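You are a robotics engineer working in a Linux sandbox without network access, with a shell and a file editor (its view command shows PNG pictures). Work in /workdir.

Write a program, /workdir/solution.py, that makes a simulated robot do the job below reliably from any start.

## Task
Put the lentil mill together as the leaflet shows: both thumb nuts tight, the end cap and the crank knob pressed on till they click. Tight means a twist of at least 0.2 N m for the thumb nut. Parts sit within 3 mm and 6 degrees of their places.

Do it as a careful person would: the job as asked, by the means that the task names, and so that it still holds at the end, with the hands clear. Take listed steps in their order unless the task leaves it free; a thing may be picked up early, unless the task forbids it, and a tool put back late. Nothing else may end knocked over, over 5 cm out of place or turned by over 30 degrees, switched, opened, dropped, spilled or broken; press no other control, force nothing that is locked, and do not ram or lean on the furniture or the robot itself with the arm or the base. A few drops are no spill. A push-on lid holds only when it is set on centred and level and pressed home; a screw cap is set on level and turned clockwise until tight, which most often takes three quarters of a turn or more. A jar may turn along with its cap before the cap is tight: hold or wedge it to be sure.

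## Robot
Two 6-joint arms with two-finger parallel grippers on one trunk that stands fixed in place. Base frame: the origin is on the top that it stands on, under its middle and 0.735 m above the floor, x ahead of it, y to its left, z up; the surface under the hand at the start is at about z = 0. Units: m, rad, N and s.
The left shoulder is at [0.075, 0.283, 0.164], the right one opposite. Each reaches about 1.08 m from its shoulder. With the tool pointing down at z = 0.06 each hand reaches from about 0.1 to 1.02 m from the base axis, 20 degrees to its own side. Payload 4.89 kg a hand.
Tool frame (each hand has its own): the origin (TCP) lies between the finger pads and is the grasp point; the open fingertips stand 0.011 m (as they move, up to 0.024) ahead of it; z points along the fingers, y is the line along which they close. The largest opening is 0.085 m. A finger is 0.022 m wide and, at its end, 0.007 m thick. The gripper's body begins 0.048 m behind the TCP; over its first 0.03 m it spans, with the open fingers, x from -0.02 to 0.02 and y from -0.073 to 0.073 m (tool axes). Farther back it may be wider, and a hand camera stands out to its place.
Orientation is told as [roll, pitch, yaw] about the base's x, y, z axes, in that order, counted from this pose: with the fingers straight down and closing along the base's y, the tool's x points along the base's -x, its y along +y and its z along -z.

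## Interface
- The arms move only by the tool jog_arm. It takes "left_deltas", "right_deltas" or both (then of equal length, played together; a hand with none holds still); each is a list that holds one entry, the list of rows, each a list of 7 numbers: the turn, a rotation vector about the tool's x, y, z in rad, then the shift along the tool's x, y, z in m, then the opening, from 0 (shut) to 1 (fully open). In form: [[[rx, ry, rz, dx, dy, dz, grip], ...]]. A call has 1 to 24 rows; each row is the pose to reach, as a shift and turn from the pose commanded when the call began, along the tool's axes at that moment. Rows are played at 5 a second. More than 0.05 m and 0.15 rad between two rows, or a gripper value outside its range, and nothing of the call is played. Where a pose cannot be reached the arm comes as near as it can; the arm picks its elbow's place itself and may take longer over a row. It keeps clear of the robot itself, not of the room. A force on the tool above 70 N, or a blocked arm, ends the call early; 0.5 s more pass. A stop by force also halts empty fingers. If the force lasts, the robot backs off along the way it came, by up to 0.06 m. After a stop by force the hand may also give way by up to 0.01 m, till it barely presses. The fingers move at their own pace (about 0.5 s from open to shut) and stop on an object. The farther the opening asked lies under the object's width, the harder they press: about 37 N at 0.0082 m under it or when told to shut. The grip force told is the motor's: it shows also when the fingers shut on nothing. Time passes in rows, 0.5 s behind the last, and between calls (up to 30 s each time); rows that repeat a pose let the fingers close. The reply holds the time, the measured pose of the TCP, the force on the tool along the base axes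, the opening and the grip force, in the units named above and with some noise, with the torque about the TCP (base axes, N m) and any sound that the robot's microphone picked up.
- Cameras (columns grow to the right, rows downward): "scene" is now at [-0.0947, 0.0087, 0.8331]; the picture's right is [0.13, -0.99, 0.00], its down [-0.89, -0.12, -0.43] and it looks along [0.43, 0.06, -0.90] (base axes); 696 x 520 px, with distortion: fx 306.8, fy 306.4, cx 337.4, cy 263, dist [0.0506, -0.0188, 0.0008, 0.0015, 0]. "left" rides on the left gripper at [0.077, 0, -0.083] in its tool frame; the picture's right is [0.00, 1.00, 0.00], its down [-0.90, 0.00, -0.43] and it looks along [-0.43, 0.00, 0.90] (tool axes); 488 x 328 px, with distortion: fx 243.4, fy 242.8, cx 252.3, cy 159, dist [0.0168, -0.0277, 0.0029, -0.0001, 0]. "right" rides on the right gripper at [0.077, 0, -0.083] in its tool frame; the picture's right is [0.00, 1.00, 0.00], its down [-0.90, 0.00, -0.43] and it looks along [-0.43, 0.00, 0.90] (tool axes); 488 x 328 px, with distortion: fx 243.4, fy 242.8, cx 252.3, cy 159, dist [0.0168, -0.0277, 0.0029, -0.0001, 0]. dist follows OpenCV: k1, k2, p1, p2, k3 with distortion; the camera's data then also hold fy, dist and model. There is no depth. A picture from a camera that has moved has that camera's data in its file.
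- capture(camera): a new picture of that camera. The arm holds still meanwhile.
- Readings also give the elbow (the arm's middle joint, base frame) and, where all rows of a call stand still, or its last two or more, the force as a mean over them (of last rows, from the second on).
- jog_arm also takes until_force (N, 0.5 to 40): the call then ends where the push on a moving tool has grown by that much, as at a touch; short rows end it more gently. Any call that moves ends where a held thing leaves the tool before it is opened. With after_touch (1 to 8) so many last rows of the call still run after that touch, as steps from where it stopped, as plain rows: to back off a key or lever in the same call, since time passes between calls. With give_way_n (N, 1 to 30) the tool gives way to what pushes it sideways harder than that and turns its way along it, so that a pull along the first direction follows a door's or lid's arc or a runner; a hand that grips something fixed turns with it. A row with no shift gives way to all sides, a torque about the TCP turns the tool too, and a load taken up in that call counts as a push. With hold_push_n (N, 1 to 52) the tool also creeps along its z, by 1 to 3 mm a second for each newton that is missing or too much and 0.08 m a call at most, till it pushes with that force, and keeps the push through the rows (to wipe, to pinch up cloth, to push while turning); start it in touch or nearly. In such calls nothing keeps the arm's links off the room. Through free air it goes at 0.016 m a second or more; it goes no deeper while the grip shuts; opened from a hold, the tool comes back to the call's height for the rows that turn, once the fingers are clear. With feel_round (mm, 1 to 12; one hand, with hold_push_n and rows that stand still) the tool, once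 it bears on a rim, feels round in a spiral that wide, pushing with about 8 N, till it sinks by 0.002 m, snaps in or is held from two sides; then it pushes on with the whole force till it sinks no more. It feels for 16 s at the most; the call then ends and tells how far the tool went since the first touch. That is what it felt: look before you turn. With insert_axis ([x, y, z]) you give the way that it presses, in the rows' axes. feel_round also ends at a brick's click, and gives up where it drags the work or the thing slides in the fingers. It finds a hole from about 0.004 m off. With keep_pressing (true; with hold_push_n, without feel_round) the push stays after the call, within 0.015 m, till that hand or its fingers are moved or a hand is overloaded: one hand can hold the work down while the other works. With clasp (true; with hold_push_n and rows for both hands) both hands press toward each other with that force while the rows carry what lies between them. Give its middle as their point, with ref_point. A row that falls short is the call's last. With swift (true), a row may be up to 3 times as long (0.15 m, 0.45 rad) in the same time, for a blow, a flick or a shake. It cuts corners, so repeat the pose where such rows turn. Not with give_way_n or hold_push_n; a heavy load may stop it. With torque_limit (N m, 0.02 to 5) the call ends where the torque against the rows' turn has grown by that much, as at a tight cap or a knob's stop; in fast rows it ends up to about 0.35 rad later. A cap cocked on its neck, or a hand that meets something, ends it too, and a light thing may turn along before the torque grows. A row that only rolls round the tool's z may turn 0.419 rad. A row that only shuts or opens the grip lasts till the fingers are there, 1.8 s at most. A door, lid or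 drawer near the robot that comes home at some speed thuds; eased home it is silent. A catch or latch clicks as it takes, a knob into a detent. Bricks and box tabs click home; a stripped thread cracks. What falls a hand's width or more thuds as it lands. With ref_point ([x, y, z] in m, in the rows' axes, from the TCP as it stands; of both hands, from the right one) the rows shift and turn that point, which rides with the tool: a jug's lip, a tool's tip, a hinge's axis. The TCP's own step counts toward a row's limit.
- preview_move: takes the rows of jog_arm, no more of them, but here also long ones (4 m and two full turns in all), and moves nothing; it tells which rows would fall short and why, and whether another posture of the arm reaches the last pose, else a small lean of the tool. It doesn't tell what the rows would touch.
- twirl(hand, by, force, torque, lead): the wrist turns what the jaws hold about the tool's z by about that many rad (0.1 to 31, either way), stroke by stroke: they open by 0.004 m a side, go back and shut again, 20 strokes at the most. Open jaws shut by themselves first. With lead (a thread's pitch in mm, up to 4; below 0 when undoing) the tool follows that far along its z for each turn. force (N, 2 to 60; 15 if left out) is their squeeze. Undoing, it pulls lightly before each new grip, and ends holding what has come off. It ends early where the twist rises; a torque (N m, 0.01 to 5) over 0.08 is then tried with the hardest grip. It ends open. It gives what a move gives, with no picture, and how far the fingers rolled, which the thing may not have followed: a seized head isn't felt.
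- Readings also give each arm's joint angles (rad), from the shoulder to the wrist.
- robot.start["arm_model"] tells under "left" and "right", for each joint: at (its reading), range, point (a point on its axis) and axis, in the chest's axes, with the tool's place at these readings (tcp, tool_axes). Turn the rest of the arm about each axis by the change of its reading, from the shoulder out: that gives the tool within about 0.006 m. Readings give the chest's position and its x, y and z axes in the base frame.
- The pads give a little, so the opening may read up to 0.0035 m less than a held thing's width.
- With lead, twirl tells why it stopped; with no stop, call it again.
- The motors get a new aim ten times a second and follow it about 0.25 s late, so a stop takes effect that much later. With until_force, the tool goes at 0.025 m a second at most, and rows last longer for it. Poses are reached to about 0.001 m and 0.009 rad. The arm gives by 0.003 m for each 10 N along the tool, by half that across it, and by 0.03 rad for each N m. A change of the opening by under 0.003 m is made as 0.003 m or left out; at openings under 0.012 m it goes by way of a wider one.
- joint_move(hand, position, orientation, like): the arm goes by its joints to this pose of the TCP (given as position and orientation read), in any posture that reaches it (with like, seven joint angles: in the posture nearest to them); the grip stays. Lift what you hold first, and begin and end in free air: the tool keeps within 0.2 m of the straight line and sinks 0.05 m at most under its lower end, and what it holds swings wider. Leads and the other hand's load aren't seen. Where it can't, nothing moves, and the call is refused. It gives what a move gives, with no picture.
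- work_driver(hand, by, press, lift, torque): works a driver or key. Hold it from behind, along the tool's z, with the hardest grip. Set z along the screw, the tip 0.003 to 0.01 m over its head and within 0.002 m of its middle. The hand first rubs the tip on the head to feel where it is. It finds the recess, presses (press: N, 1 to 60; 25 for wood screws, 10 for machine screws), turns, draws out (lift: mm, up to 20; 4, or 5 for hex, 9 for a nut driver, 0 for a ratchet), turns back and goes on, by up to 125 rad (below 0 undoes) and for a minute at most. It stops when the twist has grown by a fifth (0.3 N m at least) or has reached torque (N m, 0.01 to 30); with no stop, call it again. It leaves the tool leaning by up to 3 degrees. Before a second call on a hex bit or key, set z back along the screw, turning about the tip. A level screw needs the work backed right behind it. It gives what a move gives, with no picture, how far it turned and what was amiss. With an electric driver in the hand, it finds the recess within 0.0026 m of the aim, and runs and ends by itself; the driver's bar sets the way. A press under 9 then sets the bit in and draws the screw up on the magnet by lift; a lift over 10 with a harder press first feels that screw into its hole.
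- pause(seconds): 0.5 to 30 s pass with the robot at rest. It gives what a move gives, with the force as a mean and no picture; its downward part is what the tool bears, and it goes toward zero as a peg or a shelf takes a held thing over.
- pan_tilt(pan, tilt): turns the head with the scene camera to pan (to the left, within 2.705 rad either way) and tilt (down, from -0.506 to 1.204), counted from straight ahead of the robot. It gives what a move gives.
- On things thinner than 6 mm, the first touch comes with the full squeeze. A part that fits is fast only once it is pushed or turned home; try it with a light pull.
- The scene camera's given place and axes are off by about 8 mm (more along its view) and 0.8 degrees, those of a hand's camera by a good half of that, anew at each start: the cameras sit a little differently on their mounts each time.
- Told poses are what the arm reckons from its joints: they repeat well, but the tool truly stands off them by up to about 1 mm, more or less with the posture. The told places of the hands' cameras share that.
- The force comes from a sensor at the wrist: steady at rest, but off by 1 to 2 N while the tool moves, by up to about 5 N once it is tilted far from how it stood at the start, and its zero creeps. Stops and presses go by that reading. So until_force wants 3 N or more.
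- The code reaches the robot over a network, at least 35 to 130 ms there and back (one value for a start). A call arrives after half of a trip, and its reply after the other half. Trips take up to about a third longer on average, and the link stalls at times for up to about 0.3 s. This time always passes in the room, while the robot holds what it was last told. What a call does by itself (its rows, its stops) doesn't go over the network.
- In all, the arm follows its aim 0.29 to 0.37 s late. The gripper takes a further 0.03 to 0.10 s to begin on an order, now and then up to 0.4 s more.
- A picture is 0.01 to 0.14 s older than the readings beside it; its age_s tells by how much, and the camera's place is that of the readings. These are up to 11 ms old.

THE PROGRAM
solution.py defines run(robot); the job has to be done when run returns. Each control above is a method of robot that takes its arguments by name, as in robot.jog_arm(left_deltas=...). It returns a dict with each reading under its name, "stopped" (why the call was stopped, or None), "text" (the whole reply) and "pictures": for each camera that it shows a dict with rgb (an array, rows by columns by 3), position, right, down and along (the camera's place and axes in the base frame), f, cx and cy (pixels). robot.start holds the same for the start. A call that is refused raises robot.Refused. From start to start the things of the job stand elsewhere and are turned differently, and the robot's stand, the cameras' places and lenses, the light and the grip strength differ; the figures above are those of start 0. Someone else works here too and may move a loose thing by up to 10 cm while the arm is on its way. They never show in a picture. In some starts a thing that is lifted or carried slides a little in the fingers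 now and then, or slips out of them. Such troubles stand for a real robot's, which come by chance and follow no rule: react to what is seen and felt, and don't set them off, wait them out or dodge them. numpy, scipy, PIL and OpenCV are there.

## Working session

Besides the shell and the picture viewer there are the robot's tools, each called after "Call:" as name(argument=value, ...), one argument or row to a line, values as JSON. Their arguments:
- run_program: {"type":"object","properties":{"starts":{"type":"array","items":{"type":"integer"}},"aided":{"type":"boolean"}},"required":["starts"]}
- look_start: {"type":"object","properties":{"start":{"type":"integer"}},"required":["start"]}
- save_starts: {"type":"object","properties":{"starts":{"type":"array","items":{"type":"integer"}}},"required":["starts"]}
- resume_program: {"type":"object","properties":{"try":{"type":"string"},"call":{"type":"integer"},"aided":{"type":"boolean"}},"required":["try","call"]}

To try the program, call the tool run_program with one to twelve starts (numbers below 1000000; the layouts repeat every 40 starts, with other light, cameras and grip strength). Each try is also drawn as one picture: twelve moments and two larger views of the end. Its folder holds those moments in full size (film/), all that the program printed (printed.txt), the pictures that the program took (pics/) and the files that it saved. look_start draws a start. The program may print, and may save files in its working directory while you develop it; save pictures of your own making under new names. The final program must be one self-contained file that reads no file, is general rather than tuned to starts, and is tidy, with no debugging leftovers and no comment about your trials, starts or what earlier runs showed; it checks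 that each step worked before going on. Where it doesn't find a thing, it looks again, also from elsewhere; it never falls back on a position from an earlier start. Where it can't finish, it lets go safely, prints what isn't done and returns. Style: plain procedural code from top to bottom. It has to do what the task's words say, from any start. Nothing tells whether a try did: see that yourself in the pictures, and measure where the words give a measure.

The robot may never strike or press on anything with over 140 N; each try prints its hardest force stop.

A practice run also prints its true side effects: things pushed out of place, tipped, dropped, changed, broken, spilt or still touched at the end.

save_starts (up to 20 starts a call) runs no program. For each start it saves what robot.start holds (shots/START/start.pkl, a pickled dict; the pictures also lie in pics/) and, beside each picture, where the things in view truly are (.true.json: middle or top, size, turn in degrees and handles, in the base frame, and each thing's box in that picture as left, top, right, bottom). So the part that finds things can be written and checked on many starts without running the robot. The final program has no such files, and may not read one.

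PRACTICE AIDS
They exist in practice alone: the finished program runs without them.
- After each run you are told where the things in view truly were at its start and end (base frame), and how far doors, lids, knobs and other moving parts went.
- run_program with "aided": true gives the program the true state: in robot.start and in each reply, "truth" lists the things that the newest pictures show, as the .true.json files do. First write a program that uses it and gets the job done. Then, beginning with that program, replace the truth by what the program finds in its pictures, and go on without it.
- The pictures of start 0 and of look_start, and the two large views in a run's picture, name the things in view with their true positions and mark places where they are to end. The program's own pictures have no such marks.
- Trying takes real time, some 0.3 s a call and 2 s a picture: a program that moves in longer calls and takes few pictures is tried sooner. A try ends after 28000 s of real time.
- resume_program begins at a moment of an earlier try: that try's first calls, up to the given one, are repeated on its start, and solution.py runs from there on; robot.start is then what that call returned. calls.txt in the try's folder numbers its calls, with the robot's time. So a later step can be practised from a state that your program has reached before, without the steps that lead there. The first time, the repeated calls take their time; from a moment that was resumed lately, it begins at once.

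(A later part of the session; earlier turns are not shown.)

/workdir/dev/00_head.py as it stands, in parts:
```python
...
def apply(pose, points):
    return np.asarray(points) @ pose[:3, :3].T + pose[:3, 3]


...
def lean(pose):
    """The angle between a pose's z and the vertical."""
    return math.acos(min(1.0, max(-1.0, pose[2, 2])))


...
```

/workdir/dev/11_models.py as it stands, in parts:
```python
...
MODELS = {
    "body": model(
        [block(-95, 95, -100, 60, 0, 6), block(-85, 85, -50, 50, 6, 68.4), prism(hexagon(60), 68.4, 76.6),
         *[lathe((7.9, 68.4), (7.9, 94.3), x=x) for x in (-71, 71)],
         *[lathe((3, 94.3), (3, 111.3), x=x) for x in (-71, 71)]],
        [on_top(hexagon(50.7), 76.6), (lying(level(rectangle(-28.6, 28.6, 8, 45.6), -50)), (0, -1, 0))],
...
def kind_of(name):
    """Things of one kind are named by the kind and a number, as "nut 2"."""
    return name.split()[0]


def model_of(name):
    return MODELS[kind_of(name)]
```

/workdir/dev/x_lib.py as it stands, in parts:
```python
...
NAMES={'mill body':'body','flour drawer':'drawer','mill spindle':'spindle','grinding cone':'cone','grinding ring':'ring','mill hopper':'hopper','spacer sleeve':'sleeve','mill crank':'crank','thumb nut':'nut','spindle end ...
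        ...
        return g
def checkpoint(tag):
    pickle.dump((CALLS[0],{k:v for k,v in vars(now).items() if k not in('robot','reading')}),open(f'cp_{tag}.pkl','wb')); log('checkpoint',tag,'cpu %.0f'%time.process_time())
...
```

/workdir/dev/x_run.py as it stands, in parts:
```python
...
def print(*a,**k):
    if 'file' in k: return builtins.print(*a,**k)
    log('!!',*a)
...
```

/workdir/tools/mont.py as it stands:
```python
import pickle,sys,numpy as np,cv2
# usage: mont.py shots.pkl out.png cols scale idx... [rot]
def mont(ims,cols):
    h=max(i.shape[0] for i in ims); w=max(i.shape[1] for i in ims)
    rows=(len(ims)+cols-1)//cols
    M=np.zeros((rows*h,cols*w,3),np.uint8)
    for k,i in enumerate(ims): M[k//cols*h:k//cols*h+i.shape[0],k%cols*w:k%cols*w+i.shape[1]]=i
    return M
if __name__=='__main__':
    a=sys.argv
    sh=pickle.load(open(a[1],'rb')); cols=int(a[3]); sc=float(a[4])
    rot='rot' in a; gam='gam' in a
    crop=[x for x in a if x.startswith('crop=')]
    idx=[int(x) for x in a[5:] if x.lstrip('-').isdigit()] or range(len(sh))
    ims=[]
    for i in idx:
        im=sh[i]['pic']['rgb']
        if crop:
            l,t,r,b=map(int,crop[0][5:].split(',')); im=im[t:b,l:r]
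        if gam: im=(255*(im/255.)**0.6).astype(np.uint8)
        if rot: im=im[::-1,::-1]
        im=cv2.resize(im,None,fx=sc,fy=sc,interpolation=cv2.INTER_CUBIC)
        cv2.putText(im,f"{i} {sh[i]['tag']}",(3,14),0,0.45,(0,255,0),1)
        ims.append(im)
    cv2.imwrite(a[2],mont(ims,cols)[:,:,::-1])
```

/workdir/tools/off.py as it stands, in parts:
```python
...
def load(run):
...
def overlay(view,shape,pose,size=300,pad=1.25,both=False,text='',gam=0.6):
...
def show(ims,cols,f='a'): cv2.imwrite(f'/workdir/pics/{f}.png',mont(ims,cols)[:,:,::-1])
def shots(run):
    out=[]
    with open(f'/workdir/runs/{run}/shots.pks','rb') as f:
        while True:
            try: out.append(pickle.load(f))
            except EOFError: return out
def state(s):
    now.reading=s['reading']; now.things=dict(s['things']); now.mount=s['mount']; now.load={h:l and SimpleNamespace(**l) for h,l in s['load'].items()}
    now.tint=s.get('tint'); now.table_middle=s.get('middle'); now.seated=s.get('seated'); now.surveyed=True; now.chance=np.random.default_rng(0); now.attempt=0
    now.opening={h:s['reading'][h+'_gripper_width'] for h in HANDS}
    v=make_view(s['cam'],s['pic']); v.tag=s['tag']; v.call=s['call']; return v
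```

Call:
run_program(
  starts=[4,5,11,19,6,20],
  aided=true,
)

```text
start 4: the program ran to its end; ended at 720 s after 277 calls; force stops 0; side effects: none; picture: runs/027_start4/film.png
truly, at the start (base frame, m): mill body middle [0.316, 0.001, 0.056], turned -97.0 degrees; flour drawer middle [0.251, 0.372, 0.031], turned 161.0 degrees; mill spindle middle [0.316, 0.201, 0.071], turned -89.0 degrees; grinding cone middle [0.239, 0.221, 0.022], turned -178.0 degrees; grinding ring middle [0.153, 0.223, 0.02], turned 92.0 degrees; mill hopper middle [0.382, -0.3, 0.032], turned -78.0 degrees; mill crank middle [0.305, -0.344, 0.021], turned -78.0 degrees; thumb nut middle [0.394, -0.419, 0.023], turned 159.0 degrees; thumb nut middle [0.254, -0.145, 0.013], turned -81.0 degrees; spindle end cap middle [0.41, -0.13, 0.01], turned 53.0 degrees; wooden crank knob middle [0.203, -0.44, 0.024], turned 11.0 degrees; lentil mill leaflet middle [0.615, -0.019, 0.133], turned -95.0 degrees; mill parts board middle [0.301, -0.348, 0.005], turned -78.0 degrees; napkin middle [0.282, -0.594, 0.022], its own corners [[0.389, -0.596, 0.006], [0.291, -0.558, 0.001], [0.171, -0.568, 0.001], [0.261, -0.652, 0.001]], 16% lying open; mill parts board middle [0.314, 0.281, 0.013], turned -89.0 degrees
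truly, at the end (base frame, m): mill body middle [0.315, 0.002, 0.056], turned -97.0 degrees; flour drawer middle [0.316, 0.001, 0.029], turned -97.0 degrees; mill spindle middle [0.335, -0.001, 0.113], turned -156.0 degrees; grinding cone middle [0.335, -0.001, 0.083], turned 142.0 degrees; grinding ring middle [0.335, -0.001, 0.081], turned 83.0 degrees; mill hopper middle [0.335, -0.001, 0.116], turned -96.0 degrees; spacer sleeve middle [0.172, -0.377, 0.016], turned -59.0 degrees; mill crank middle [0.305, -0.344, 0.021], turned -78.0 degrees; thumb nut middle [0.344, 0.07, 0.112], turned 165.0 degrees; thumb nut middle [0.254, -0.145, 0.013], turned -81.0 degrees; spindle end cap middle [0.41, -0.13, 0.01], turned 53.0 degrees; wooden crank knob middle [0.204, -0.435, 0.024], turned 68.0 degrees
FAILED put_on_nut2

start 5: the program ran to its end; ended at 258 s after 106 calls; force stops 0; side effects: none; picture: runs/027_start5/film.png
truly, at the start (base frame, m): mill body middle [0.324, 0.102, 0.056], turned -104.0 degrees; flour drawer middle [0.144, 0.283, 0.029], turned 83.0 degrees; mill spindle middle [0.309, 0.317, 0.071], turned -89.0 degrees; mill hopper middle [0.529, -0.238, 0.029], turned 161.0 degrees; spacer sleeve middle [0.195, -0.34, 0.016], turned 87.0 degrees; mill crank middle [0.34, -0.248, 0.021], turned -97.0 degrees; thumb nut middle [0.181, -0.111, 0.013], turned 20.0 degrees; thumb nut middle [0.184, -0.048, 0.013], turned 166.0 degrees; spindle end cap middle [0.228, -0.211, 0.02], turned 135.0 degrees; wooden crank knob middle [0.198, -0.284, 0.024], turned 76.0 degrees; lentil mill leaflet middle [0.63, 0.107, 0.133], turned -92.0 degrees; mill parts board middle [0.308, 0.397, 0.013], turned -89.0 degrees; mill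 parts board middle [0.335, -0.251, 0.005], turned -97.0 degrees
truly, at the end (base frame, m): mill body middle [0.324, 0.102, 0.056], turned -104.0 degrees; flour drawer middle [0.325, 0.102, 0.029], turned -104.0 degrees; mill spindle middle [0.309, 0.317, 0.071], turned -89.0 degrees; grinding cone middle [0.271, 0.515, 0.022], turned -109.0 degrees; grinding ring middle [0.222, 0.395, 0.023], turned 48.0 degrees; mill hopper middle [0.529, -0.238, 0.029], turned 161.0 degrees; spacer sleeve middle [0.195, -0.34, 0.016], turned 87.0 degrees; mill crank middle [0.34, -0.248, 0.021], turned -97.0 degrees; thumb nut middle [0.181, -0.111, 0.013], turned 20.0 degrees; thumb nut middle [0.184, -0.048, 0.013], turned 166.0 degrees; spindle end cap middle [0.228, -0.211, 0.02], turned 135.0 degrees; wooden crank knob middle [0.198, -0.284, 0.024], turned 76.0 degrees
FAILED push_drawer

start 11: the program ran to its end; ended at 398 s after 154 calls; force stops 0; side effects: none; picture: runs/027_start11/film.png
truly, at the start (base frame, m): mill body middle [0.283, -0.022, 0.056], turned -90.0 degrees; flour drawer middle [0.441, 0.363, 0.031], turned -103.0 degrees; mill spindle middle [0.332, 0.222, 0.071], turned -88.0 degrees; grinding cone middle [0.24, 0.379, 0.022], turned -74.0 degrees; grinding ring middle [0.445, 0.18, 0.023], turned 113.0 degrees; mill hopper middle [0.399, -0.309, 0.032], turned -116.0 degrees; mill crank middle [0.306, -0.339, 0.021], turned -97.0 degrees; spindle end cap middle [0.527, -0.264, 0.01], turned 40.0 degrees; wooden crank knob middle [0.209, -0.273, 0.023], turned -112.0 degrees; lentil mill leaflet middle [0.623, -0.004, 0.133], turned -90.0 degrees; napkin middle [0.282, -0.594, 0.022], its own corners [[0.389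, -0.596, 0.006], [0.291, -0.558, 0.001], [0.171, -0.568, 0.001], [0.261, -0.652, 0.001]], 16% lying open; mill parts board middle [0.3, -0.341, 0.005], turned -97.0 degrees
truly, at the end (base frame, m): mill body middle [0.283, -0.022, 0.056], turned -90.0 degrees; flour drawer middle [0.284, -0.022, 0.029], turned -90.0 degrees; mill spindle middle [0.303, -0.022, 0.113], turned -150.0 degrees; grinding cone middle [0.303, -0.022, 0.083], turned -152.0 degrees; grinding ring middle [0.303, -0.022, 0.081], turned 90.0 degrees; mill hopper middle [0.365, -0.361, 0.032], turned -116.0 degrees; spacer sleeve middle [0.217, -0.479, 0.009], turned -11.0 degrees; mill crank middle [0.306, -0.339, 0.021], turned -97.0 degrees; thumb nut middle [0.164, -0.374, 0.023], turned -169.0 degrees; thumb nut middle [0.216, -0.32, 0.023], turned -45.0 degrees; spindle end cap middle [0.527, -0.264, 0.01], turned 40.0 degrees; wooden crank knob middle [0.211, -0.274, 0.022], turned -66.0 degrees
FAILED put_on_hopper

start 19: the program ran to its end; ended at 467 s after 182 calls; force stops 0; side effects: none; picture: runs/027_start19/film.png
truly, at the start (base frame, m): mill body middle [0.323, -0.031, 0.056], turned -82.0 degrees; flour drawer middle [0.25, 0.299, 0.031], turned -50.0 degrees; mill spindle middle [0.345, 0.186, 0.071], turned -87.0 degrees; grinding cone middle [0.439, 0.382, 0.022], turned -13.0 degrees; grinding ring middle [0.176, 0.197, 0.019], turned 91.0 degrees; mill hopper middle [0.312, -0.479, 0.032], turned 4.0 degrees; mill crank middle [0.348, -0.379, 0.021], turned -89.0 degrees; thumb nut middle [0.465, -0.116, 0.013], turned -111.0 degrees; thumb nut middle [0.319, -0.193, 0.013], turned 133.0 degrees; spindle end cap middle [0.446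, -0.459, 0.02], turned 84.0 degrees; wooden crank knob middle [0.213, -0.304, 0.024], turned -167.0 degrees; mill parts board middle [0.343, -0.382, 0.005], turned -89.0 degrees; lentil mill leaflet middle [0.625, -0.033, 0.133], turned -91.0 degrees; mill parts board middle [0.341, 0.266, 0.013], turned -87.0 degrees
truly, at the end (base frame, m): mill body middle [0.323, -0.031, 0.056], turned -82.0 degrees; flour drawer middle [0.323, -0.031, 0.029], turned -82.0 degrees; mill spindle middle [0.342, -0.029, 0.113], turned -146.0 degrees; grinding cone middle [0.342, -0.028, 0.083], turned -84.0 degrees; grinding ring middle [0.342, -0.029, 0.081], turned 37.0 degrees; mill hopper middle [0.312, -0.479, 0.032], turned 3.0 degrees; mill crank middle [0.348, -0.379, 0.021], turned -89.0 degrees; thumb nut middle [0.465, -0.116, 0.013], turned -111.0 degrees; thumb nut middle [0.319, -0.193, 0.013], turned 133.0 degrees; spindle end cap middle [0.446, -0.459, 0.02], turned 84.0 degrees; wooden crank knob middle [0.212, -0.308, 0.024], turned -98.0 degrees
FAILED put_on_hopper

start 6: the program ran to its end; ended at 939 s after 397 calls; force stops 0; side effects: none; picture: runs/027_start6/film.png
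truly, at the start (base frame, m): mill body middle [0.286, -0.01, 0.056], turned -92.0 degrees; flour drawer middle [0.36, 0.379, 0.031], turned -71.0 degrees; mill spindle middle [0.334, 0.216, 0.071], turned -84.0 degrees; grinding cone middle [0.356, 0.17, 0.022], turned -11.0 degrees; grinding ring middle [0.205, 0.234, 0.023], turned 105.0 degrees; mill hopper middle [0.416, -0.243, 0.032], turned 84.0 degrees; mill crank middle [0.327, -0.291, 0.021], turned -83.0 degrees; thumb nut middle [0.474, 0.014, 0.013], turned 154.0 degrees; spindle end cap middle [0.523, -0.315, 0.01], turned -77.0 degrees; wooden crank knob middle [0.187, -0.23, 0.024], turned 109.0 degrees; napkin middle [0.282, -0.594, 0.022], its own corners [[0.389, -0.596, 0.006], [0.291, -0.558, 0.001], [0.171, -0.568, 0.001], [0.261, -0.652, 0.001]], 16% lying open; lentil mill leaflet middle [0.63, 0.003, 0.133], turned -90.0 degrees
truly, at the end (base frame, m): mill body middle [0.284, -0.011, 0.056], turned -92.0 degrees; flour drawer middle [0.285, -0.01, 0.029], turned -92.0 degrees; mill spindle middle [0.304, -0.011, 0.113], turned -135.0 degrees; grinding cone middle [0.304, -0.011, 0.083], turned -8.0 degrees; grinding ring middle [0.304, -0.011, 0.081], turned 88.0 degrees; mill hopper middle [0.305, -0.011, 0.116], turned 88.0 degrees; spacer sleeve middle [0.205, -0.333, 0.016], turned 29.0 degrees; mill crank middle [0.327, -0.291, 0.021], turned -83.0 degrees; thumb nut middle [0.306, 0.06, 0.112], turned 80.0 degrees; thumb nut middle [0.302, -0.082, 0.112], turned -75.0 degrees; spindle end cap middle [0.523, -0.315, 0.01], turned -77.0 degrees; wooden crank knob middle [0.19, -0.227, 0.024], turned 36.0 degrees
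FAILED put_on_sleeve

start 20: the program ran to its end; ended at 780 s after 305 calls; force stops 0; side effects: none; picture: runs/027_start20/film.png
truly, at the start (base frame, m): mill body middle [0.323, 0.014, 0.056], turned -86.0 degrees; flour drawer middle [0.345, 0.394, 0.031], turned 89.0 degrees; mill spindle middle [0.34, 0.22, 0.071], turned -90.0 degrees; grinding cone middle [0.21, 0.287, 0.022], turned -14.0 degrees; grinding ring middle [0.235, 0.382, 0.023], turned -93.0 degrees; mill hopper middle [0.442, -0.332, 0.032], turned -103.0 degrees; spacer sleeve middle [0.275, -0.281, 0.016], turned 179.0 degrees; mill crank middle [0.336, -0.288, 0.021], turned -97.0 degrees; thumb nut middle [0.218, -0.151, 0.023], turned 3.0 degrees; thumb nut middle [0.443, -0.096, 0.013], turned 100.0 degrees; spindle end cap middle [0.282, -0.49, 0.01], turned 149.0 degrees; wooden crank knob middle [0.321, -0.152, 0.024], turned 17.0 degrees; lentil mill leaflet middle [0.617, 0.006, 0.133], turned -89.0 degrees; mill parts board middle [0.34, 0.3, 0.013], turned -90.0 degrees; mill parts board middle [0.331, -0.291, 0.005], turned -97.0 degrees
truly, at the end (base frame, m): mill body middle [0.322, 0.014, 0.056], turned -86.0 degrees; flour drawer middle [0.323, 0.014, 0.029], turned -86.0 degrees; mill spindle middle [0.342, 0.016, 0.113], turned -147.0 degrees; grinding ring middle [0.342, 0.015, 0.081], turned -147.0 degrees; mill hopper middle [0.342, 0.016, 0.116], turned -86.0 degrees; spacer sleeve middle [0.342, 0.016, 0.144], turned -132.0 degrees; mill crank middle [0.336, -0.288, 0.021], turned -97.0 degrees; thumb nut middle [0.347, -0.055, 0.112], turned 11.0 degrees; thumb nut middle [0.338, 0.086, 0.112], turned 39.0 degrees; spindle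 end cap middle [0.282, -0.49, 0.01], turned 149.0 degrees; wooden crank knob middle [0.324, -0.155, 0.024], turned -46.0 degrees
FAILED put_on_sleeve
```

```bash
cd /workdir; cat /tmp/plan_all.txt | cut -c1-160 | uniq | grep -v "^[0-9]*: [0-9]*p" ; for n in 4 5 11 19 6 20; do echo "== $n"; grep -E '!!|checkpoint' runs/027_start$n/log.txt | cut -c1-150 | sed 's/checkpoint/cp/' | tr '\n' ';' ; echo; done
```

```text
0: [knob l 102>79] 65p 697/39s
2: [nut 2 r 180>70] 65p 687/27s
4: -sleeve 57p 625/20s
6: -sleeve 57p 610/20s
14: [sleeve r 90>90] 65p 682/96s
18: [cap r 90>90] 65p 710/40s
22: [sleeve r 0>0] 65p 700/29s
24: [nut 2 r 180>70] 65p 688/29s
press_on cap: there is no way to take hold of the cap
FAILED 67p 704/25s
30: [cone l 0>0] [nut 1 r 0>0] 68p 738/31s
38: [nut 1 l 0>0] 65p 682/26s
1: [cap r 134>90] 65p 730/40s
3: [knob r 90>79] 65p 717/25s
5: -cone 57p 630/17s
7: [nut 1 r 180>70] (nut 1 4.5) 65p 722/23s
9: start_drawer : there is no clear way for the left arm
61p 636/24s
11: -nut 1 -nut 1 -nut 2 -nut 2 -sleeve 43p 361/16s
15: [nut 1 r 0>0] 65p 683/23s
19: -sleeve 57p 613/17s
21: [nut 1 l 0>0] [drawer l 0>0] 68p 726/25s
25: [nut 1 r 180>70] 65p 708/30s
27: [cap r 87>90] 65p 700/30s
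31: [sleeve r 0>0] [cap r 0>0] 68p 742/26s
== 4
[39 80s] cp survey cpu 58;[68 183s] cp start_drawer cpu 66;[76 208s] cp push_drawer cpu 66;[96 255s] cp put_on_spindle cpu 76;[118 302s] cp put_on_cone cpu 81;[149 378s] cp put_on_ring cpu 87;[172 440s] cp put_on_hopper cpu 97;[198 495s] cp put_on_nut1 cpu 104;[237 621s] cp tighten_nut1 cpu 105;[238 626s] !! put_on nut 2: neither camera can get a view;[246 644s] !! put_on nut 2: neither camera can get a view;[254 665s] !! put_on nut 2: neither camera can get a view;[262 684s] !! put_on nut 2: neither camera can get a view;[270 704s] !! put_on nut 2: neither camera can get a view;[277 720s] !! put_on nut 2: neither camera can get a view;[277 720s] !! Not done: put_on nut 2, tighten nut 2, put_on sleeve, put_on crank, press_on knob, press_on cap, point_crank;[277 720s] cp clear_hands cpu 108;
== 5
[39 79s] cp survey cpu 52;[69 186s] cp start_drawer cpu 59;[75 201s] !! push_drawer : the drawer is not shut;[81 212s] !! push_drawer : the drawer is not shut;[87 222s] !! push_drawer : the drawer is not shut;[93 232s] !! push_drawer : the drawer is not shut;[99 243s] !! push_drawer : the drawer is not shut;[105 253s] !! push_drawer : the drawer is not shut;[105 253s] !! Not done: push_drawer, put_on spindle, put_on cone, put_on ring, put_on hopper, put_on nut 1, tighten nut 1, put_on nut 2, tighten nut 2;[106 258s] cp clear_hands cpu 60;
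== 11
[40 83s] cp survey cpu 60;[62 161s] cp start_drawer cpu 67;[70 187s] cp push_drawer cpu 67;[92 237s] cp put_on_spindle cpu 77;[115 290s] cp put_on_cone cpu 81;[144 362s] cp put_on_ring cpu 88;[153 394s] !! put_on hopper: the hopper is no longer where it was;[154 398s] !! put_on hopper: neither camera can get a view;[154 398s] !! put_on hopper: neither camera can get a view;[154 398s] !! put_on hopper: neither camera can get a view;[154 398s] !! put_on hopper: neither camera can get a view;[154 398s] !! put_on hopper: neither camera can get a view;[154 398s] !! Not done: put_on hopper, put_on nut 1, tighten nut 1, put_on nut 2, tighten nut 2, put_on sleeve, put_on crank, press_on knob, press_on ;[154 398s] cp clear_hands cpu 99;
== 19
[39 79s] cp survey cpu 57;[62 164s] cp start_drawer cpu 63;[70 189s] cp push_drawer cpu 63;[115 308s] cp put_on_spindle cpu 107;[137 358s] cp put_on_cone cpu 112;[165 424s] cp put_on_ring cpu 119;[178 458s] !! put_on hopper: the right arm stopped: stopped in row 6 (right hand): the held thing left the tool; the commanded pose is now the measure;[182 467s] !! put_on hopper: neither camera can get a view;[182 467s] !! put_on hopper: neither camera can get a view;[182 467s] !! put_on hopper: neither camera can get a view;[182 467s] !! put_on hopper: neither camera can get a view;[182 467s] !! put_on hopper: neither camera can get a view;[182 467s] !! Not done: put_on hopper, put_on nut 1, tighten nut 1, put_on nut 2, tighten nut 2, put_on sleeve, put_on crank, press_on knob, press_on ;[182 467s] cp clear_hands cpu 129;
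== 6
[39 81s] cp survey cpu 59;[70 180s] cp start_drawer cpu 68;[78 205s] cp push_drawer cpu 68;[105 271s] cp put_on_spindle cpu 78;[174 402s] cp put_on_cone cpu 87;[221 496s] cp put_on_ring cpu 93;[244 560s] cp put_on_hopper cpu 106;[280 627s] cp put_on_nut1 cpu 114;[318 747s] cp tighten_nut1 cpu 114;[351 816s] cp put_on_nut2 cpu 120;[389 918s] cp tighten_nut2 cpu 120;[396 934s] !! put_on sleeve: the right arm fell short;[397 939s] !! put_on sleeve: neither camera can get a view;[397 939s] !! put_on sleeve: neither camera can get a view;[397 939s] !! put_on sleeve: neither camera can get a view;[397 939s] !! put_on sleeve: neither camera can get a view;[397 939s] !! put_on sleeve: neither camera can get a view;[397 939s] !! Not done: put_on sleeve, put_on crank, press_on knob, press_on cap, point_crank;[397 939s] cp clear_hands cpu 126;
== 20
[39 82s] cp survey cpu 63;[61 166s] cp start_drawer cpu 70;[68 187s] cp push_drawer cpu 70;[88 233s] cp put_on_spindle cpu 80;[110 282s] cp put_on_cone cpu 84;[138 354s] cp put_on_ring cpu 93;[162 418s] cp put_on_hopper cpu 102;[182 460s] cp put_on_nut1 cpu 108;[221 581s] cp tighten_nut1 cpu 109;[242 623s] cp put_on_nut2 cpu 113;[280 722s] cp tighten_nut2 cpu 113;[300 765s] !! put_on sleeve: the sleeve has slid too far in the fingers;[305 780s] !! put_on sleeve: neither camera can get a view;[305 780s] !! put_on sleeve: neither camera can get a view;[305 780s] !! put_on sleeve: neither camera can get a view;[305 780s] !! put_on sleeve: neither camera can get a view;[305 780s] !! put_on sleeve: neither camera can get a view;[305 780s] !! Not done: put_on sleeve, put_on crank, press_on knob, press_on cap, point_crank;[305 780s] cp clear_hands cpu 122;
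```

```bash
cd /workdir && cut -c1-175 runs/027_start20/log.txt | sed -n 1,110p | sed 's/  */ /g'
```

```text
[1 0s] body 0.5821
[39 82s] leaflet 0.5348
[39 82s] board 1 0.5667
[39 82s] board 2 0.5377
[39 82s] hopper 0.6154
[39 82s] drawer 0.6825
[39 82s] crank 0.5311
[39 82s] spindle 0.547
[39 82s] ring 0.7373
[39 82s] cone 0.6421
[39 82s] knob 0.4622
[39 82s] nut 1 0.6381
[39 82s] nut 2 0.5486
[39 82s] cap 0.5181
[39 82s] sleeve 0.6379
[39 82s] checkpoint survey cpu 63
[41 117s] inspect drawer 0.7952 0.7952 [ 5.18 7.6 2.42 -0.58 0.21 0.26]
[43 122s] inspect drawer 0.7233 0.7899 0.662 [-0.99 -2.98 0.01 0.42 0.05 -0.4 ]
[46 131s] pregrasp drawer left 0.7584 [-0.73 0.18 -0.17 -0.15 0.12 0.3 ] tool [-0. 0. -1.] 0.056 1.174
[49 137s] grip 0.0559 27.5
[53 150s] mill 0.6538 [ 3.28 -0.73 0.53 0.88 -0.04 1.05]
[53 150s] load drawer 1 0.6919 [ 1.83 2.39 3.37 0.9 0.06 -0.02]
[55 154s] plate 8.703 [-0.9 0. 0.2]
[58 163s] push drawer -3.059 [-0.6 0.4 -0.6]
[61 166s] at drawer 0.639 [ 4.16 -3.04 0.81 0.06 0.97 -0.58]
[61 166s] checkpoint start_drawer cpu 70
[66 184s] drawer left out 0.3211
[68 187s] checkpoint push_drawer cpu 70
[71 191s] inspect spindle 0.4575 0.4575 [ -4.35 -4.81 -45.77 -0.01 -0.24 -0.48]
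[73 196s] inspect spindle 0.5106 0.4549 0.5662 [ 4.91 -0.44 999.9 0.18 0.06 0.81]
[76 210s] pregrasp spindle left 0.5176 [ 0.14 0.13 -10.24 0.04 0.04 0.11] tool [ 0. 0. -1.] 0.009 0.7613
[79 215s] grip 0.0087 27.7
[82 222s] mill 0.7373 [-1.07 0.15 -0.73 -0.96 0.28 -0.73]
[82 222s] load spindle 1 0.5581 [ 0.72 -6.47 2.83 -0.79 0.33 -0.18]
[84 229s] push spindle -1.55 [ 0.1 -1.2 0.7]
[88 233s] at spindle 0.6064 [ 3.46 -2.34 -0.02 0.08 0.09 -0.34]
[88 233s] checkpoint put_on_spindle cpu 80
[91 238s] inspect cone 0.5697 0.5697 [ 29.08 33.65 322.86 -0.92 0.03 0.84]
[93 243s] inspect cone 0.5784 0.5448 0.6326 [-25.15 -11.49 -18.72 0.1 -0.6 0.03]
[96 252s] pregrasp cone left 0.6902 [ 0.08 0.07 0.46 0.27 -0.15 0.06] tool [-0.49 0.12 -0.87] 0.033 3.234
[99 258s] grip 0.0338 27.4
[102 264s] mill 0.8067 [-1.08 -0.49 -0.78 0.57 -0.15 -0.15]
[102 264s] load cone 1 0.6755 [ 0.33 4.2 2.06 0.37 0.04 -1.13]
[106 278s] push cone -2.702 [-1.2 -1.5 -0.1]
[110 282s] at cone 0.6972 [ 0.99 14.84 -5.97 -0.2 0.1 0.4 ]
[110 282s] checkpoint put_on_cone cpu 84
[114 291s] inspect ring 0.6941 0.6941 [ 5.45 -4.65 2090.85 0.37 -0.46 0.51]
[116 296s] inspect ring 0.723 0.7056 0.7419 [ 5.93 3.68 2094.64 -0.11 -0.23 0.08]
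[120 307s] pregrasp ring left 0.7701 [-0.1 -0.01 -2.39 -0.05 -0.06 0.05] tool [-0.26 0.01 -0.97] 0.05 0.8504
[123 313s] grip 0.0502 27.6
[126 320s] mill 0.7578 [-0.27 -0.25 -1.11 -0.03 -0.26 0.01]
[126 320s] load ring 1 0.6798 [ -3.69 -89.93 0.78 -0.15 0.1 0.28]
[127 320s] mill 0.758 [-0.19 -0.19 -0.23 -0.02 -0.03 -0.02]
[129 328s] mill 0.5952 [-0.33 -0.17 3.77 -0.87 -0.63 -1.48]
[130 332s] load ring 2 0.5804 [-1.27 4.87 -4.56 0.62 -0.15 -1.17]
[134 350s] push ring 1.455 [-0.8 -1.4 -1.2]
[138 354s] at ring 0.839 [-2.56 1.25 -4.06 -0.19 0.15 1.55]
[138 354s] checkpoint put_on_ring cpu 93
[141 363s] inspect hopper 0.5467 0.5467 [ 1.54 5.11 0.94 -0.71 -0.38 -0.1 ]
[143 368s] inspect hopper 0.4416 0.5395 0.3498 [-2.87 -1.14 1.08 0.32 0.15 -0.34]
[147 385s] pregrasp hopper right 0.6953 [ 1.02 -0.12 1.15 -0.1 0.04 0.38] tool [ 0. 0. -1.] 0.068 0.7653
[150 391s] grip 0.0673 27.4
[154 400s] mill 0.6661 [-0.03 -0.22 3.92 -0.63 -0.07 -0.59]
[154 400s] load hopper 1 0.6269 [ 7.33 -4.92 -1.25 0.43 0.87 -0.61]
[158 414s] push hopper 0.2138 [0.5 0. 0.6]
[162 418s] at hopper 0.6 [ 2.83 3.02 8.28 -0.59 -0.28 0.77]
[162 418s] checkpoint put_on_hopper cpu 102
[165 422s] inspect nut 1 0.606 0.606 [ 193.37 176.07 -1561.49 -1.75 5.04 -6.81]
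[167 427s] inspect nut 1 0.5507 0.5519 0.5643 [ -6.26 12.31 -60.83 -1.81 0.11 -1.92]
[170 438s] pregrasp nut 1 right 0.6557 [-7.17 27.87 -2.27 -0.1 -0.48 0.85] tool [ 0.03 -0. -1. ] 0.0246 1.112
[173 443s] grip 0.0247 27.6
[176 450s] mill 0.5913 [ 0.28 0.23 0.81 0.03 -0.11 0.23]
[176 450s] load nut 1 1 0.4791 [ 0.3 12.03 -1.33 -0.64 0.55 0.65]
[178 455s] push nut 1 -0.1279 [ 0.4 -0.1 0.9]
[182 460s] at nut 1 0.5209 [ 1.16 3.12 -0.51 -0.13 0.24 1.2 ]
[182 460s] checkpoint put_on_nut1 cpu 108
[186 470s] mill 0.6308 [ 0.26 -0.5 -2.17 0.57 0.26 -0.02]
[189 476s] grip 0.0247 27.3
[217 537s] turned 33
[218 537s] <twirl> the twist at the wrist rose to the torque asked for None 7.261
[221 581s] at nut 1 0.7982 [ 2.97 -10.2 -0.72 -0.37 -0.15 0.47]
[221 581s] checkpoint tighten_nut1 cpu 109
[225 592s] inspect nut 2 0.6375 0.6375 [ 36.25 -139.07 2245.89 -0.87 2.5 8.59]
[227 596s] inspect nut 2 0.5982 0.5467 0.6603 [ -40.42 -210.66 1669.81 2.18 1.77 -2.05]
[230 603s] pregrasp nut 2 right 0.6178 [ -0.01 0.01 -13.48 0.08 -0.01 0.05] tool [-0. 0. -1.] 0.0246 1.111
[233 608s] grip 0.0247 27.5
[236 613s] mill 0.698 [-1.34 1.32 4.25 -1.11 -0.54 0.25]
[236 613s] load nut 2 1 0.527 [ 4.89 4.05 -0.63 1.54 0.64 -2.05]
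[238 618s] push nut 2 -1.616 [ 0.3 -0.2 0.7]
[242 623s] at nut 2 0.6443 [10.48 -3.61 -0.41 0.26 -0.34 0.06]
[242 623s] checkpoint put_on_nut2 cpu 113
[245 625s] mill 0.6784 [-0.27 0.27 -1.13 0.29 -0.22 -0.15]
[248 631s] grip 0.0247 27.9
[276 692s] turned 33
[277 692s] <twirl> the twist at the wrist rose to the torque asked for None 3.997
[280 722s] at nut 2 0.6122 [ 10.47 -10.95 0.65 -0.04 0.02 0.8 ]
[280 722s] checkpoint tighten_nut2 cpu 113
[283 726s] inspect sleeve 0.7032 0.7032 [ -45.04 -68.24 -311.04 -0.78 -0.96 -4.18]
[285 731s] inspect sleeve 0.6406 0.5819 0.6938 [18.33 72.18 28.66 1.37 0.4 3.79]
[289 744s] pregrasp sleeve right 0.6069 [-0.01 0. 3.05 0.04 -0.06 0.09] tool [-0. 0. -1.] 0.018 1.459
[292 750s] grip 0.0171 28.1
[295 756s] mill 0.6775 [ 0.32 -0.59 -3.22 0.54 -0.2 -0.3 ]
[295 756s] load sleeve 1 0.3591 [ 0.53 126.03 -0.27 -0.55 0.24 1.38]
[296 756s] mill 0.6808 [ 0.14 -0.57 -0.48 0.06 0.1 -0.1 ]
[299 761s] mill 0.639 [ 0.52 -0.42 -0.45 0.43 0.32 -0.01]
[300 765s] load sleeve 2 0.4262 [ 0.3 204. 0.46 1.9 0.26 -4.91]
[300 765s] !! put_on sleeve: the sleeve has slid too far in the fingers
[305 780s] !! put_on sleeve: neither camera can get a view
[305 780s] !! put_on sleeve: neither camera can get a view
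[305 780s] !! put_on sleeve: neither camera can get a view
```

```bash
cd /workdir && cat > tools/cmp.py <<'E'
# believed vs true pose of held parts (and body) in each shot of runs
exec(open('/workdir/tools/off.py').read())
def true_of(s,name):
    c=apply(s['things'][name],model_of(name).middle)
    T=[t for t in s.get('truth') or [] if NAMES.get(t['name'])==kind_of(name) and 'size' in t]
    return min(T,key=lambda t:np.linalg.norm(t['centre']-c)) if T else None
def diff(s,name,pose=None):
    pose=s['things'][name] if pose is None else pose; t=true_of(s,name)
    return t and ((t['centre']-apply(pose,model_of(name).middle))*1000,t['tilt'],round(math.degrees(lean(pose))))
if __name__=='__main__' and len(sys.argv)>1:
  for run in sys.argv[1:]:
    print('==',run)
    for s in shots(run):
        for h,l in s['load'].items():
            if l and (d:=diff(s,l['name'])):
                b=diff(s,'body')
                print(s['call'],s['cam'][0],l['name'],'off',d[0].round(1),'tilt true/bel',d[1],d[2],'body',b and b[0].round(1))
E
python3 -W ignore tools/cmp.py 027_start20 027_start6 027_start4 027_start19 | sed 's/  */ /g'
```

```text
== 027_start20
53 l drawer off [ 0.1 0.5 -1.8] tilt true/bel 0 0 body [-0.4 -0.4 -0.9]
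82 l spindle off [-0.7 -0.1 -0.1] tilt true/bel 0 0 body [-0.2 0.4 -1.9]
102 l cone off [ 0.2 -0.5 -0.8] tilt true/bel 0 0 body [-0.5 -0.5 -1.2]
126 l ring off [-0.4 -0.1 -1.6] tilt true/bel 0 0 body [-0.4 -0. -1. ]
127 l ring off [-0.4 -0.1 -0.6] tilt true/bel 0 0 body [-0.2 -0.1 -1. ]
129 r ring off [-0.5 -0.5 -0.7] tilt true/bel 0 0 body [-0.2 -0.1 -1. ]
154 r hopper off [-1. -0.6 -1.3] tilt true/bel 0 0 body [-0.2 -0.1 -1. ]
176 r nut 1 off [-0.1 -0.4 -1. ] tilt true/bel 2 0 body [-0.1 -0.7 -0.4]
236 r nut 2 off [-1. -1.1 0.2] tilt true/bel 0 0 body [-0.2 0.9 -0.6]
295 r sleeve off [-0.3 -0.6 -0.1] tilt true/bel 0 0 body [-0.5 -0.7 -0.8]
296 r sleeve off [-0.3 -0.6 -0.1] tilt true/bel 0 0 body [-0.3 -0.3 -0.5]
299 l sleeve off [-0.4 -0.2 -0.1] tilt true/bel 0 0 body [-0.4 -0.3 -0.4]
== 027_start6
54 l drawer off [-1.1 0.9 -2.4] tilt true/bel 0 0 body [ 1.4 0. -0.8]
61 l drawer off [-0.7 0.9 -2. ] tilt true/bel 0 0 body [ 3.8 1. -2. ]
63 r drawer off [-0.7 0.9 -2.1] tilt true/bel 0 0 body [ 2. 1.5 -2.9]
94 l spindle off [-0.8 1.5 9.7] tilt true/bel 0 0 body [ 2. 1.5 -2.9]
95 l spindle off [-0.8 1.5 9.7] tilt true/bel 0 0 body [ 0.9 -0.1 -1.8]
98 r spindle off [-0.7 1.5 9.7] tilt true/bel 0 0 body [ 0.9 -0.1 -1.7]
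119 l cone off [ 0.9 0.3 -1.9] tilt true/bel 3 0 body [ 0.9 -0.1 -1.7]
120 l cone off [ 0.9 0.3 -1.9] tilt true/bel 3 0 body [ 0.5 1.2 -1.9]
122 r cone off [ 0.8 0.2 -1.9] tilt true/bel 3 0 body [ 0.5 1.2 -1.9]
127 l cone off [-0.8 1.8 -3.8] tilt true/bel 1 0 body [ 0.5 1.2 -1.9]
129 r cone off [-0.9 1.9 -3.8] tilt true/bel 1 0 body [ 0.3 1.2 -1.8]
189 l ring off [-0. 0.9 -4.1] tilt true/bel 4 0 body [ 0.3 1.2 -1.8]
190 l ring off [-0. 0.9 -4.1] tilt true/bel 4 0 body [ 0.8 0.6 -1.7]
192 r ring off [-0.1 0.7 -4.2] tilt true/bel 4 0 body [ 0.8 0.6 -1.7]
199 l ring off [ 0.8 2.5 -2.9] tilt true/bel 2 0 body [ 0.8 0.6 -1.7]
236 r hopper off [ 1.4 0.6 -1.4] tilt true/bel 1 0 body [ 0.8 1.8 -1.6]
265 l nut 1 off [-2. 0.9 -0.7] tilt true/bel 1 0 body [ 1.4 0.1 -0.2]
269 l nut 1 off [-2.2 1.8 -0.8] tilt true/bel 0 0 body [ 1. 1.1 -1.2]
272 r nut 1 off [-2.2 1.9 -0.6] tilt true/bel 0 0 body [ 0.8 1.5 -1.6]
333 r nut 2 off [ 0.8 -0.2 0.3] tilt true/bel 0 1 body [ 0.4 0.7 -1.7]
334 r nut 2 off [ 0.8 -0.2 0.3] tilt true/bel 0 1 body [ 1.8 0.2 -1.1]
337 l nut 2 off [0.8 0. 0.3] tilt true/bel 0 1 body [ 1.8 0.2 -1. ]
342 r nut 2 off [ 1.6 0.2 -1.4] tilt true/bel 4 0 body [ 1.8 0.2 -1. ]
344 l nut 2 off [ 1.5 0.4 -1.1] tilt true/bel 4 0 body [ 1.6 0.2 -1.1]
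== 027_start4
56 r drawer off [ 1.5 -0.3 -1.8] tilt true/bel 0 0 body [ 0.7 -0. 0. ]
57 r drawer off [ 1.5 -0.3 -1.8] tilt true/bel 0 0 body [ 0.7 0.6 -0.8]
59 l drawer off [ 1.5 -0.1 -1.9] tilt true/bel 0 0 body [ 0.7 0.6 -0.8]
90 l spindle off [-0.1 0.2 -0.1] tilt true/bel 0 0 body [ 0.7 0.6 -0.8]
110 l cone off [ 0.6 -0.4 -0.9] tilt true/bel 0 0 body [ 0.8 -0.7 -0.2]
133 l ring off [ 0.6 -0.6 -1. ] tilt true/bel 1 0 body [ 0.8 -0.4 -0.5]
134 l ring off [ 0.6 -0.6 -1. ] tilt true/bel 1 0 body [ 0.5 -0.2 -0.5]
138 r ring off [ 0.6 -0.6 -1.1] tilt true/bel 1 0 body [ 0.5 -0.3 -0.4]
164 r hopper off [ 0.7 0.1 -0.5] tilt true/bel 0 1 body [ 0.5 -0.3 -0.4]
187 r nut 1 off [ 0.8 -0.4 -2.7] tilt true/bel 0 0 body [0.7 0.4 0.4]
188 r nut 1 off [ 0.8 -0.4 -2.7] tilt true/bel 0 0 body [1. 0.2 0.5]
191 l nut 1 off [ 0.7 -0.3 -2.8] tilt true/bel 0 0 body [0.9 0.3 0.5]
== 027_start19
54 l drawer off [-0.5 0. -1.3] tilt true/bel 0 0 body [ 1.1 -0. -0.2]
109 l spindle off [ 0.3 0.1 -2.8] tilt true/bel 0 0 body [ 0.4 -0.1 -1.4]
129 l cone off [-0.1 0.1 -1.3] tilt true/bel 0 0 body [ 1.1 -0.3 -0.7]
151 l ring off [ 0.2 -0.3 -1.2] tilt true/bel 1 0 body [ 1.1 0.4 -0.4]
152 l ring off [ 0.2 -0.3 -1.2] tilt true/bel 1 0 body [ 1. -0. -0.5]
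155 r ring off [ 0.2 -0.4 -1.3] tilt true/bel 1 0 body [ 1. 0. -0.6]
```

```bash
cd /workdir && f(){ echo "== $1"; sed -n "$2" runs/027_start$1/log.txt | grep -v checkpoint | cut -c1-170 | sed 's/  */ /g'; }; f 5 '17,36p'; grep -n "put_on_spindle\|put_on_cone\|put_on_ring\|push_drawer" runs/027_start6/log.txt | cut -d: -f1 | tr '\n' ' '; f 6 '/checkpoint push_drawer/,/checkpoint put_on_ring/p'; f 6 '/checkpoint tighten_nut2/,/fell short/p'; f 4 '1,15p;/checkpoint tighten_nut1/,+3p'
```

```text
== 5
[41 114s] inspect drawer 0.8011 0.8011 [-8.74 -0.58 -7.12 0.5 -0.89 0.91]
[43 118s] inspect drawer 0.7685 0.7832 0.7559 [ 4.57 -0.29 3.04 -0.25 0.34 0.29]
[49 139s] pregrasp drawer right 0.7469 [ 2.59 1.48 -0.51 -0.08 0.03 -0.19] tool [-0.38 0.07 -0.92] 0.056 1.455
[52 145s] grip 0.0559 36.9
[57 159s] mill 0.6665 [ 0.26 -0.55 1.21 0.01 2.29 -0.34]
[57 159s] load drawer 1 0.3222 [ 1.53 34.43 1.24 1.85 -0.12 -1.3 ]
[59 163s] plate 12.66 [ 0. 0.6 -2. ]
[62 172s] push drawer -3.329 [-1.9 0.9 -0.3]
[65 175s] at drawer 0.6863 [13.1 0.02 -0.08 0.46 -3.11 0.46]
[69 186s] at drawer 0.3806 [42.25 7.32 13.6 -0.86 1.13 -1.49]
[73 198s] drawer left out 2.191
[75 201s] !! push_drawer : the drawer is not shut
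[79 208s] drawer left out 2.577
[81 212s] !! push_drawer : the drawer is not shut
[85 219s] drawer left out 2.389
[87 222s] !! push_drawer : the drawer is not shut
[91 229s] drawer left out 2.68
[93 232s] !! push_drawer : the drawer is not shut
[97 240s] drawer left out 2.409
33 45 74 95 == 6
[83 218s] inspect spindle 0.5089 0.5089 [ 2.17 3.14 -2102.92 4.07 -5.1 -6.43]
[85 223s] inspect spindle 0.4569 0.4374 0.4758 [-0.61 -4.24 22.63 -0.42 -5.76 -1.24]
[88 237s] pregrasp spindle left 0.3645 [ 2.02 -5.53 -6.41 0.5 0.16 -3.86] tool [-0. -0. -1.] 0.009 0.7685
[91 242s] grip 0.0094 23.9
[94 249s] mill 0.678 [ 0.61 2.18 3.32 -1.87 1.06 -1.07]
[94 249s] load spindle 1 0.4178 [ 4.8 -33.89 -9.88 -1.43 -0.74 -0.83]
[95 249s] mill 0.6917 [ 0.14 1.64 0.45 -0.04 0.04 -0.13]
[98 255s] mill 0.6946 [-0.26 -1.43 2.89 0.54 -0.8 -1.26]
[99 259s] load spindle 2 0.4081 [ -0.1 -21.94 -12.29 3.13 -0.79 -11.42]
[101 267s] push spindle -0.8163 [0.1 0.1 0. ]
[105 271s] at spindle 0.5506 [ 5.47 12.41 -10.5 -0.8 0.57 0.42]
[108 275s] inspect cone 0.6166 0.6166 [ 109.83 -20.08 -2977.4 2.87 -1.78 -0.27]
[110 280s] inspect cone 0.4296 0.4609 0.3496 [-29.63 -45.94 501.79 2.03 -1.88 2.41]
[113 290s] pregrasp cone left 0.4984 [-43. -23.15 9.81 0.45 0.18 -1.2 ] tool [-0.45 0.33 -0.83] 0.033 3.091
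[116 296s] grip 0.0339 23.2
[119 301s] mill 0.7235 [-1.61 0.4 -5. 1.35 0.29 0.22]
[119 301s] load cone 1 0.5932 [ -4.07 -49.02 -4.46 -0.49 -1.19 -2.31]
[120 301s] mill 0.7278 [-1.26 0.24 -0.74 -0.02 -0.07 -0.08]
[122 306s] mill 0.653 [ 0.41 -0.62 6.91 -1.37 -0.43 -1.62]
[123 310s] load cone 2 0.5518 [ -6. -45.89 -1.8 -0.18 -1.24 -2.55]
[125 315s] push cone 82.75 [-1.1 -0.1 -0.9]
[127 316s] mill 0.7199 [-0.89 0.08 0.51 -0.02 0.19 -0.09]
[129 320s] mill 0.6498 [ 0.52 -0.59 6.24 -1.32 -0.9 -1.57]
[130 324s] load cone 2 0.5346 [ 0.09 7.22 0.16 0.05 -0.07 0.45]
[132 328s] push cone 82.35 [-1.5 -0.4 -1.8]
[135 333s] push cone 82.6 [-0.9 -0.1 -1.6]
[138 338s] push cone 82.44 [-1. 0.3 -1.8]
[141 342s] push cone 82.51 [-1. 0.3 -1.6]
[144 346s] push cone 82.64 [-0.9 0.1 -2.5]
[147 351s] push cone 82.5 [-1. -0.1 -2. ]
[150 356s] push cone 82.44 [-1.1 0.3 -1.8]
[153 360s] push cone 82.4 [-1.1 0.1 -1.7]
[156 364s] push cone 82.55 [-1.2 -0.2 -2.1]
[159 370s] push cone 82.4 [-0.9 -0.1 -1.3]
[162 375s] push cone 82.24 [-1.4 -0.1 -1.7]
[165 381s] push cone 82.31 [ 0.2 0.3 -1.7]
[168 388s] push cone 73.43 [-1.8 -0.2 -2.6]
[170 398s] push cone -2.564 [-1. -0.2 -2.6]
[174 402s] at cone 0.612 [-6.49 11.48 3.41 0.62 0.27 0.3 ]
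[177 408s] inspect ring 0.6086 0.6086 [ -20.91 45.65 2100.56 -1.21 -2. -0.27]
[179 412s] inspect ring 0.5026 0.5702 0.4552 [-36.1 3.69 14.12 -0.12 -0.96 0.2 ]
[183 424s] pregrasp ring left 0.7303 [ 14.67 -16.78 -2.62 1.17 0.48 1. ] tool [-0.19 0.19 -0.96] 0.05 0.8483
[186 430s] grip 0.0499 24
[189 436s] mill 0.7042 [ 0.79 0.5 1.25 -0.59 -0.49 -0.1 ]
[189 436s] load ring 1 0.7066 [ 0.58 -80.66 -2.42 0.08 -1.61 1.24]
[190 436s] mill 0.7058 [ 0.59 0.43 -0.1 -0.06 0.02 0.03]
[192 441s] mill 0.6733 [ 0.46 -0.78 5.58 -0.49 -0.33 -1.56]
[193 446s] load ring 2 0.6478 [ 5.43 -70.47 1.03 0.17 -1.65 1.1 ]
[197 463s] push ring 6.659 [-1.1 0.6 -3.1]
[199 464s] mill 0.7526 [-0.1 1.44 0.45 1.08 0.07 -0.08]
[199 464s] load ring 1 0.7579 [ 2.28 0.16 3.66 0.1 -0.01 -0.24]
[201 468s] push ring 6.707 [-1.4 0.7 -3.4]
[204 472s] push ring 7.322 [-1.2 0.3 -3.6]
[207 477s] push ring 5.853 [-1.1 0.1 -3.4]
[210 481s] push ring 7.12 [-0.8 -0.3 -3.8]
[213 486s] push ring 1.839 [-0.7 -0.5 -2.9]
[214 487s] push ring 2.006 [-1. 0.3 -3. ]
[217 492s] push ring 1.605 [-1. -1. -3.4]
[221 496s] at ring 0.7387 [ 3.24 -8.31 -1.1 -0.83 -0.12 2.51]
== 6
[392 922s] inspect sleeve 0.7726 0.7726 [ 19.18 -1.82 -23.66 0.24 -0.28 0.14]
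[394 926s] inspect sleeve 0.8 0.7704 0.831 [ 18.94 -4.98 -22.91 0.27 0.25 0.16]
[396 934s] !! put_on sleeve: the right arm fell short
== 4
[1 0s] body 0.6017
[39 80s] leaflet 0.6418
[39 80s] board 1 0.5879
[39 80s] board 2 0.6058
[39 80s] hopper 0.7557
[39 80s] drawer 0.7472
[39 80s] crank 0.6839
[39 80s] spindle 0.5678
[39 80s] ring 0.7011
[39 80s] cone 0.6898
[39 80s] knob 0.6688
[39 80s] nut 1 0.619
[39 80s] nut 2 0.5465
[39 80s] cap 0.6549
[39 80s] sleeve 0.514
[238 626s] !! put_on nut 2: neither camera can get a view
[241 632s] at nut 2 0.07568 [-3.7 -0.74 -0.2 -0.1 0.13 0.55]
[243 636s] at nut 2 0.07254 [-6.98 4.08 0.28 0.44 0.11 1. ]
```

```bash
cd /workdir && cat > /tmp/v2.py <<'E'
exec(open('/workdir/tools/off.py').read())
S=shots('027_start6'); d=pickle.load(open('/workdir/runs/027_start6/cp_survey.pkl','rb'))[1]
ims=[]
for s in S:
    if s['tag']=='body' and s['cam']=='left' and 'leaflet' not in s['things']:
        s=dict(s); s['mount']=d['mount']; v=state(s); ims.append(overlay(v,MODELS['body'],d['things']['body'],size=760,pad=1.02,gam=0.5))
show(ims[:2],2)
E
python3 -W ignore /tmp/v2.py
```

```text
(no output)
```

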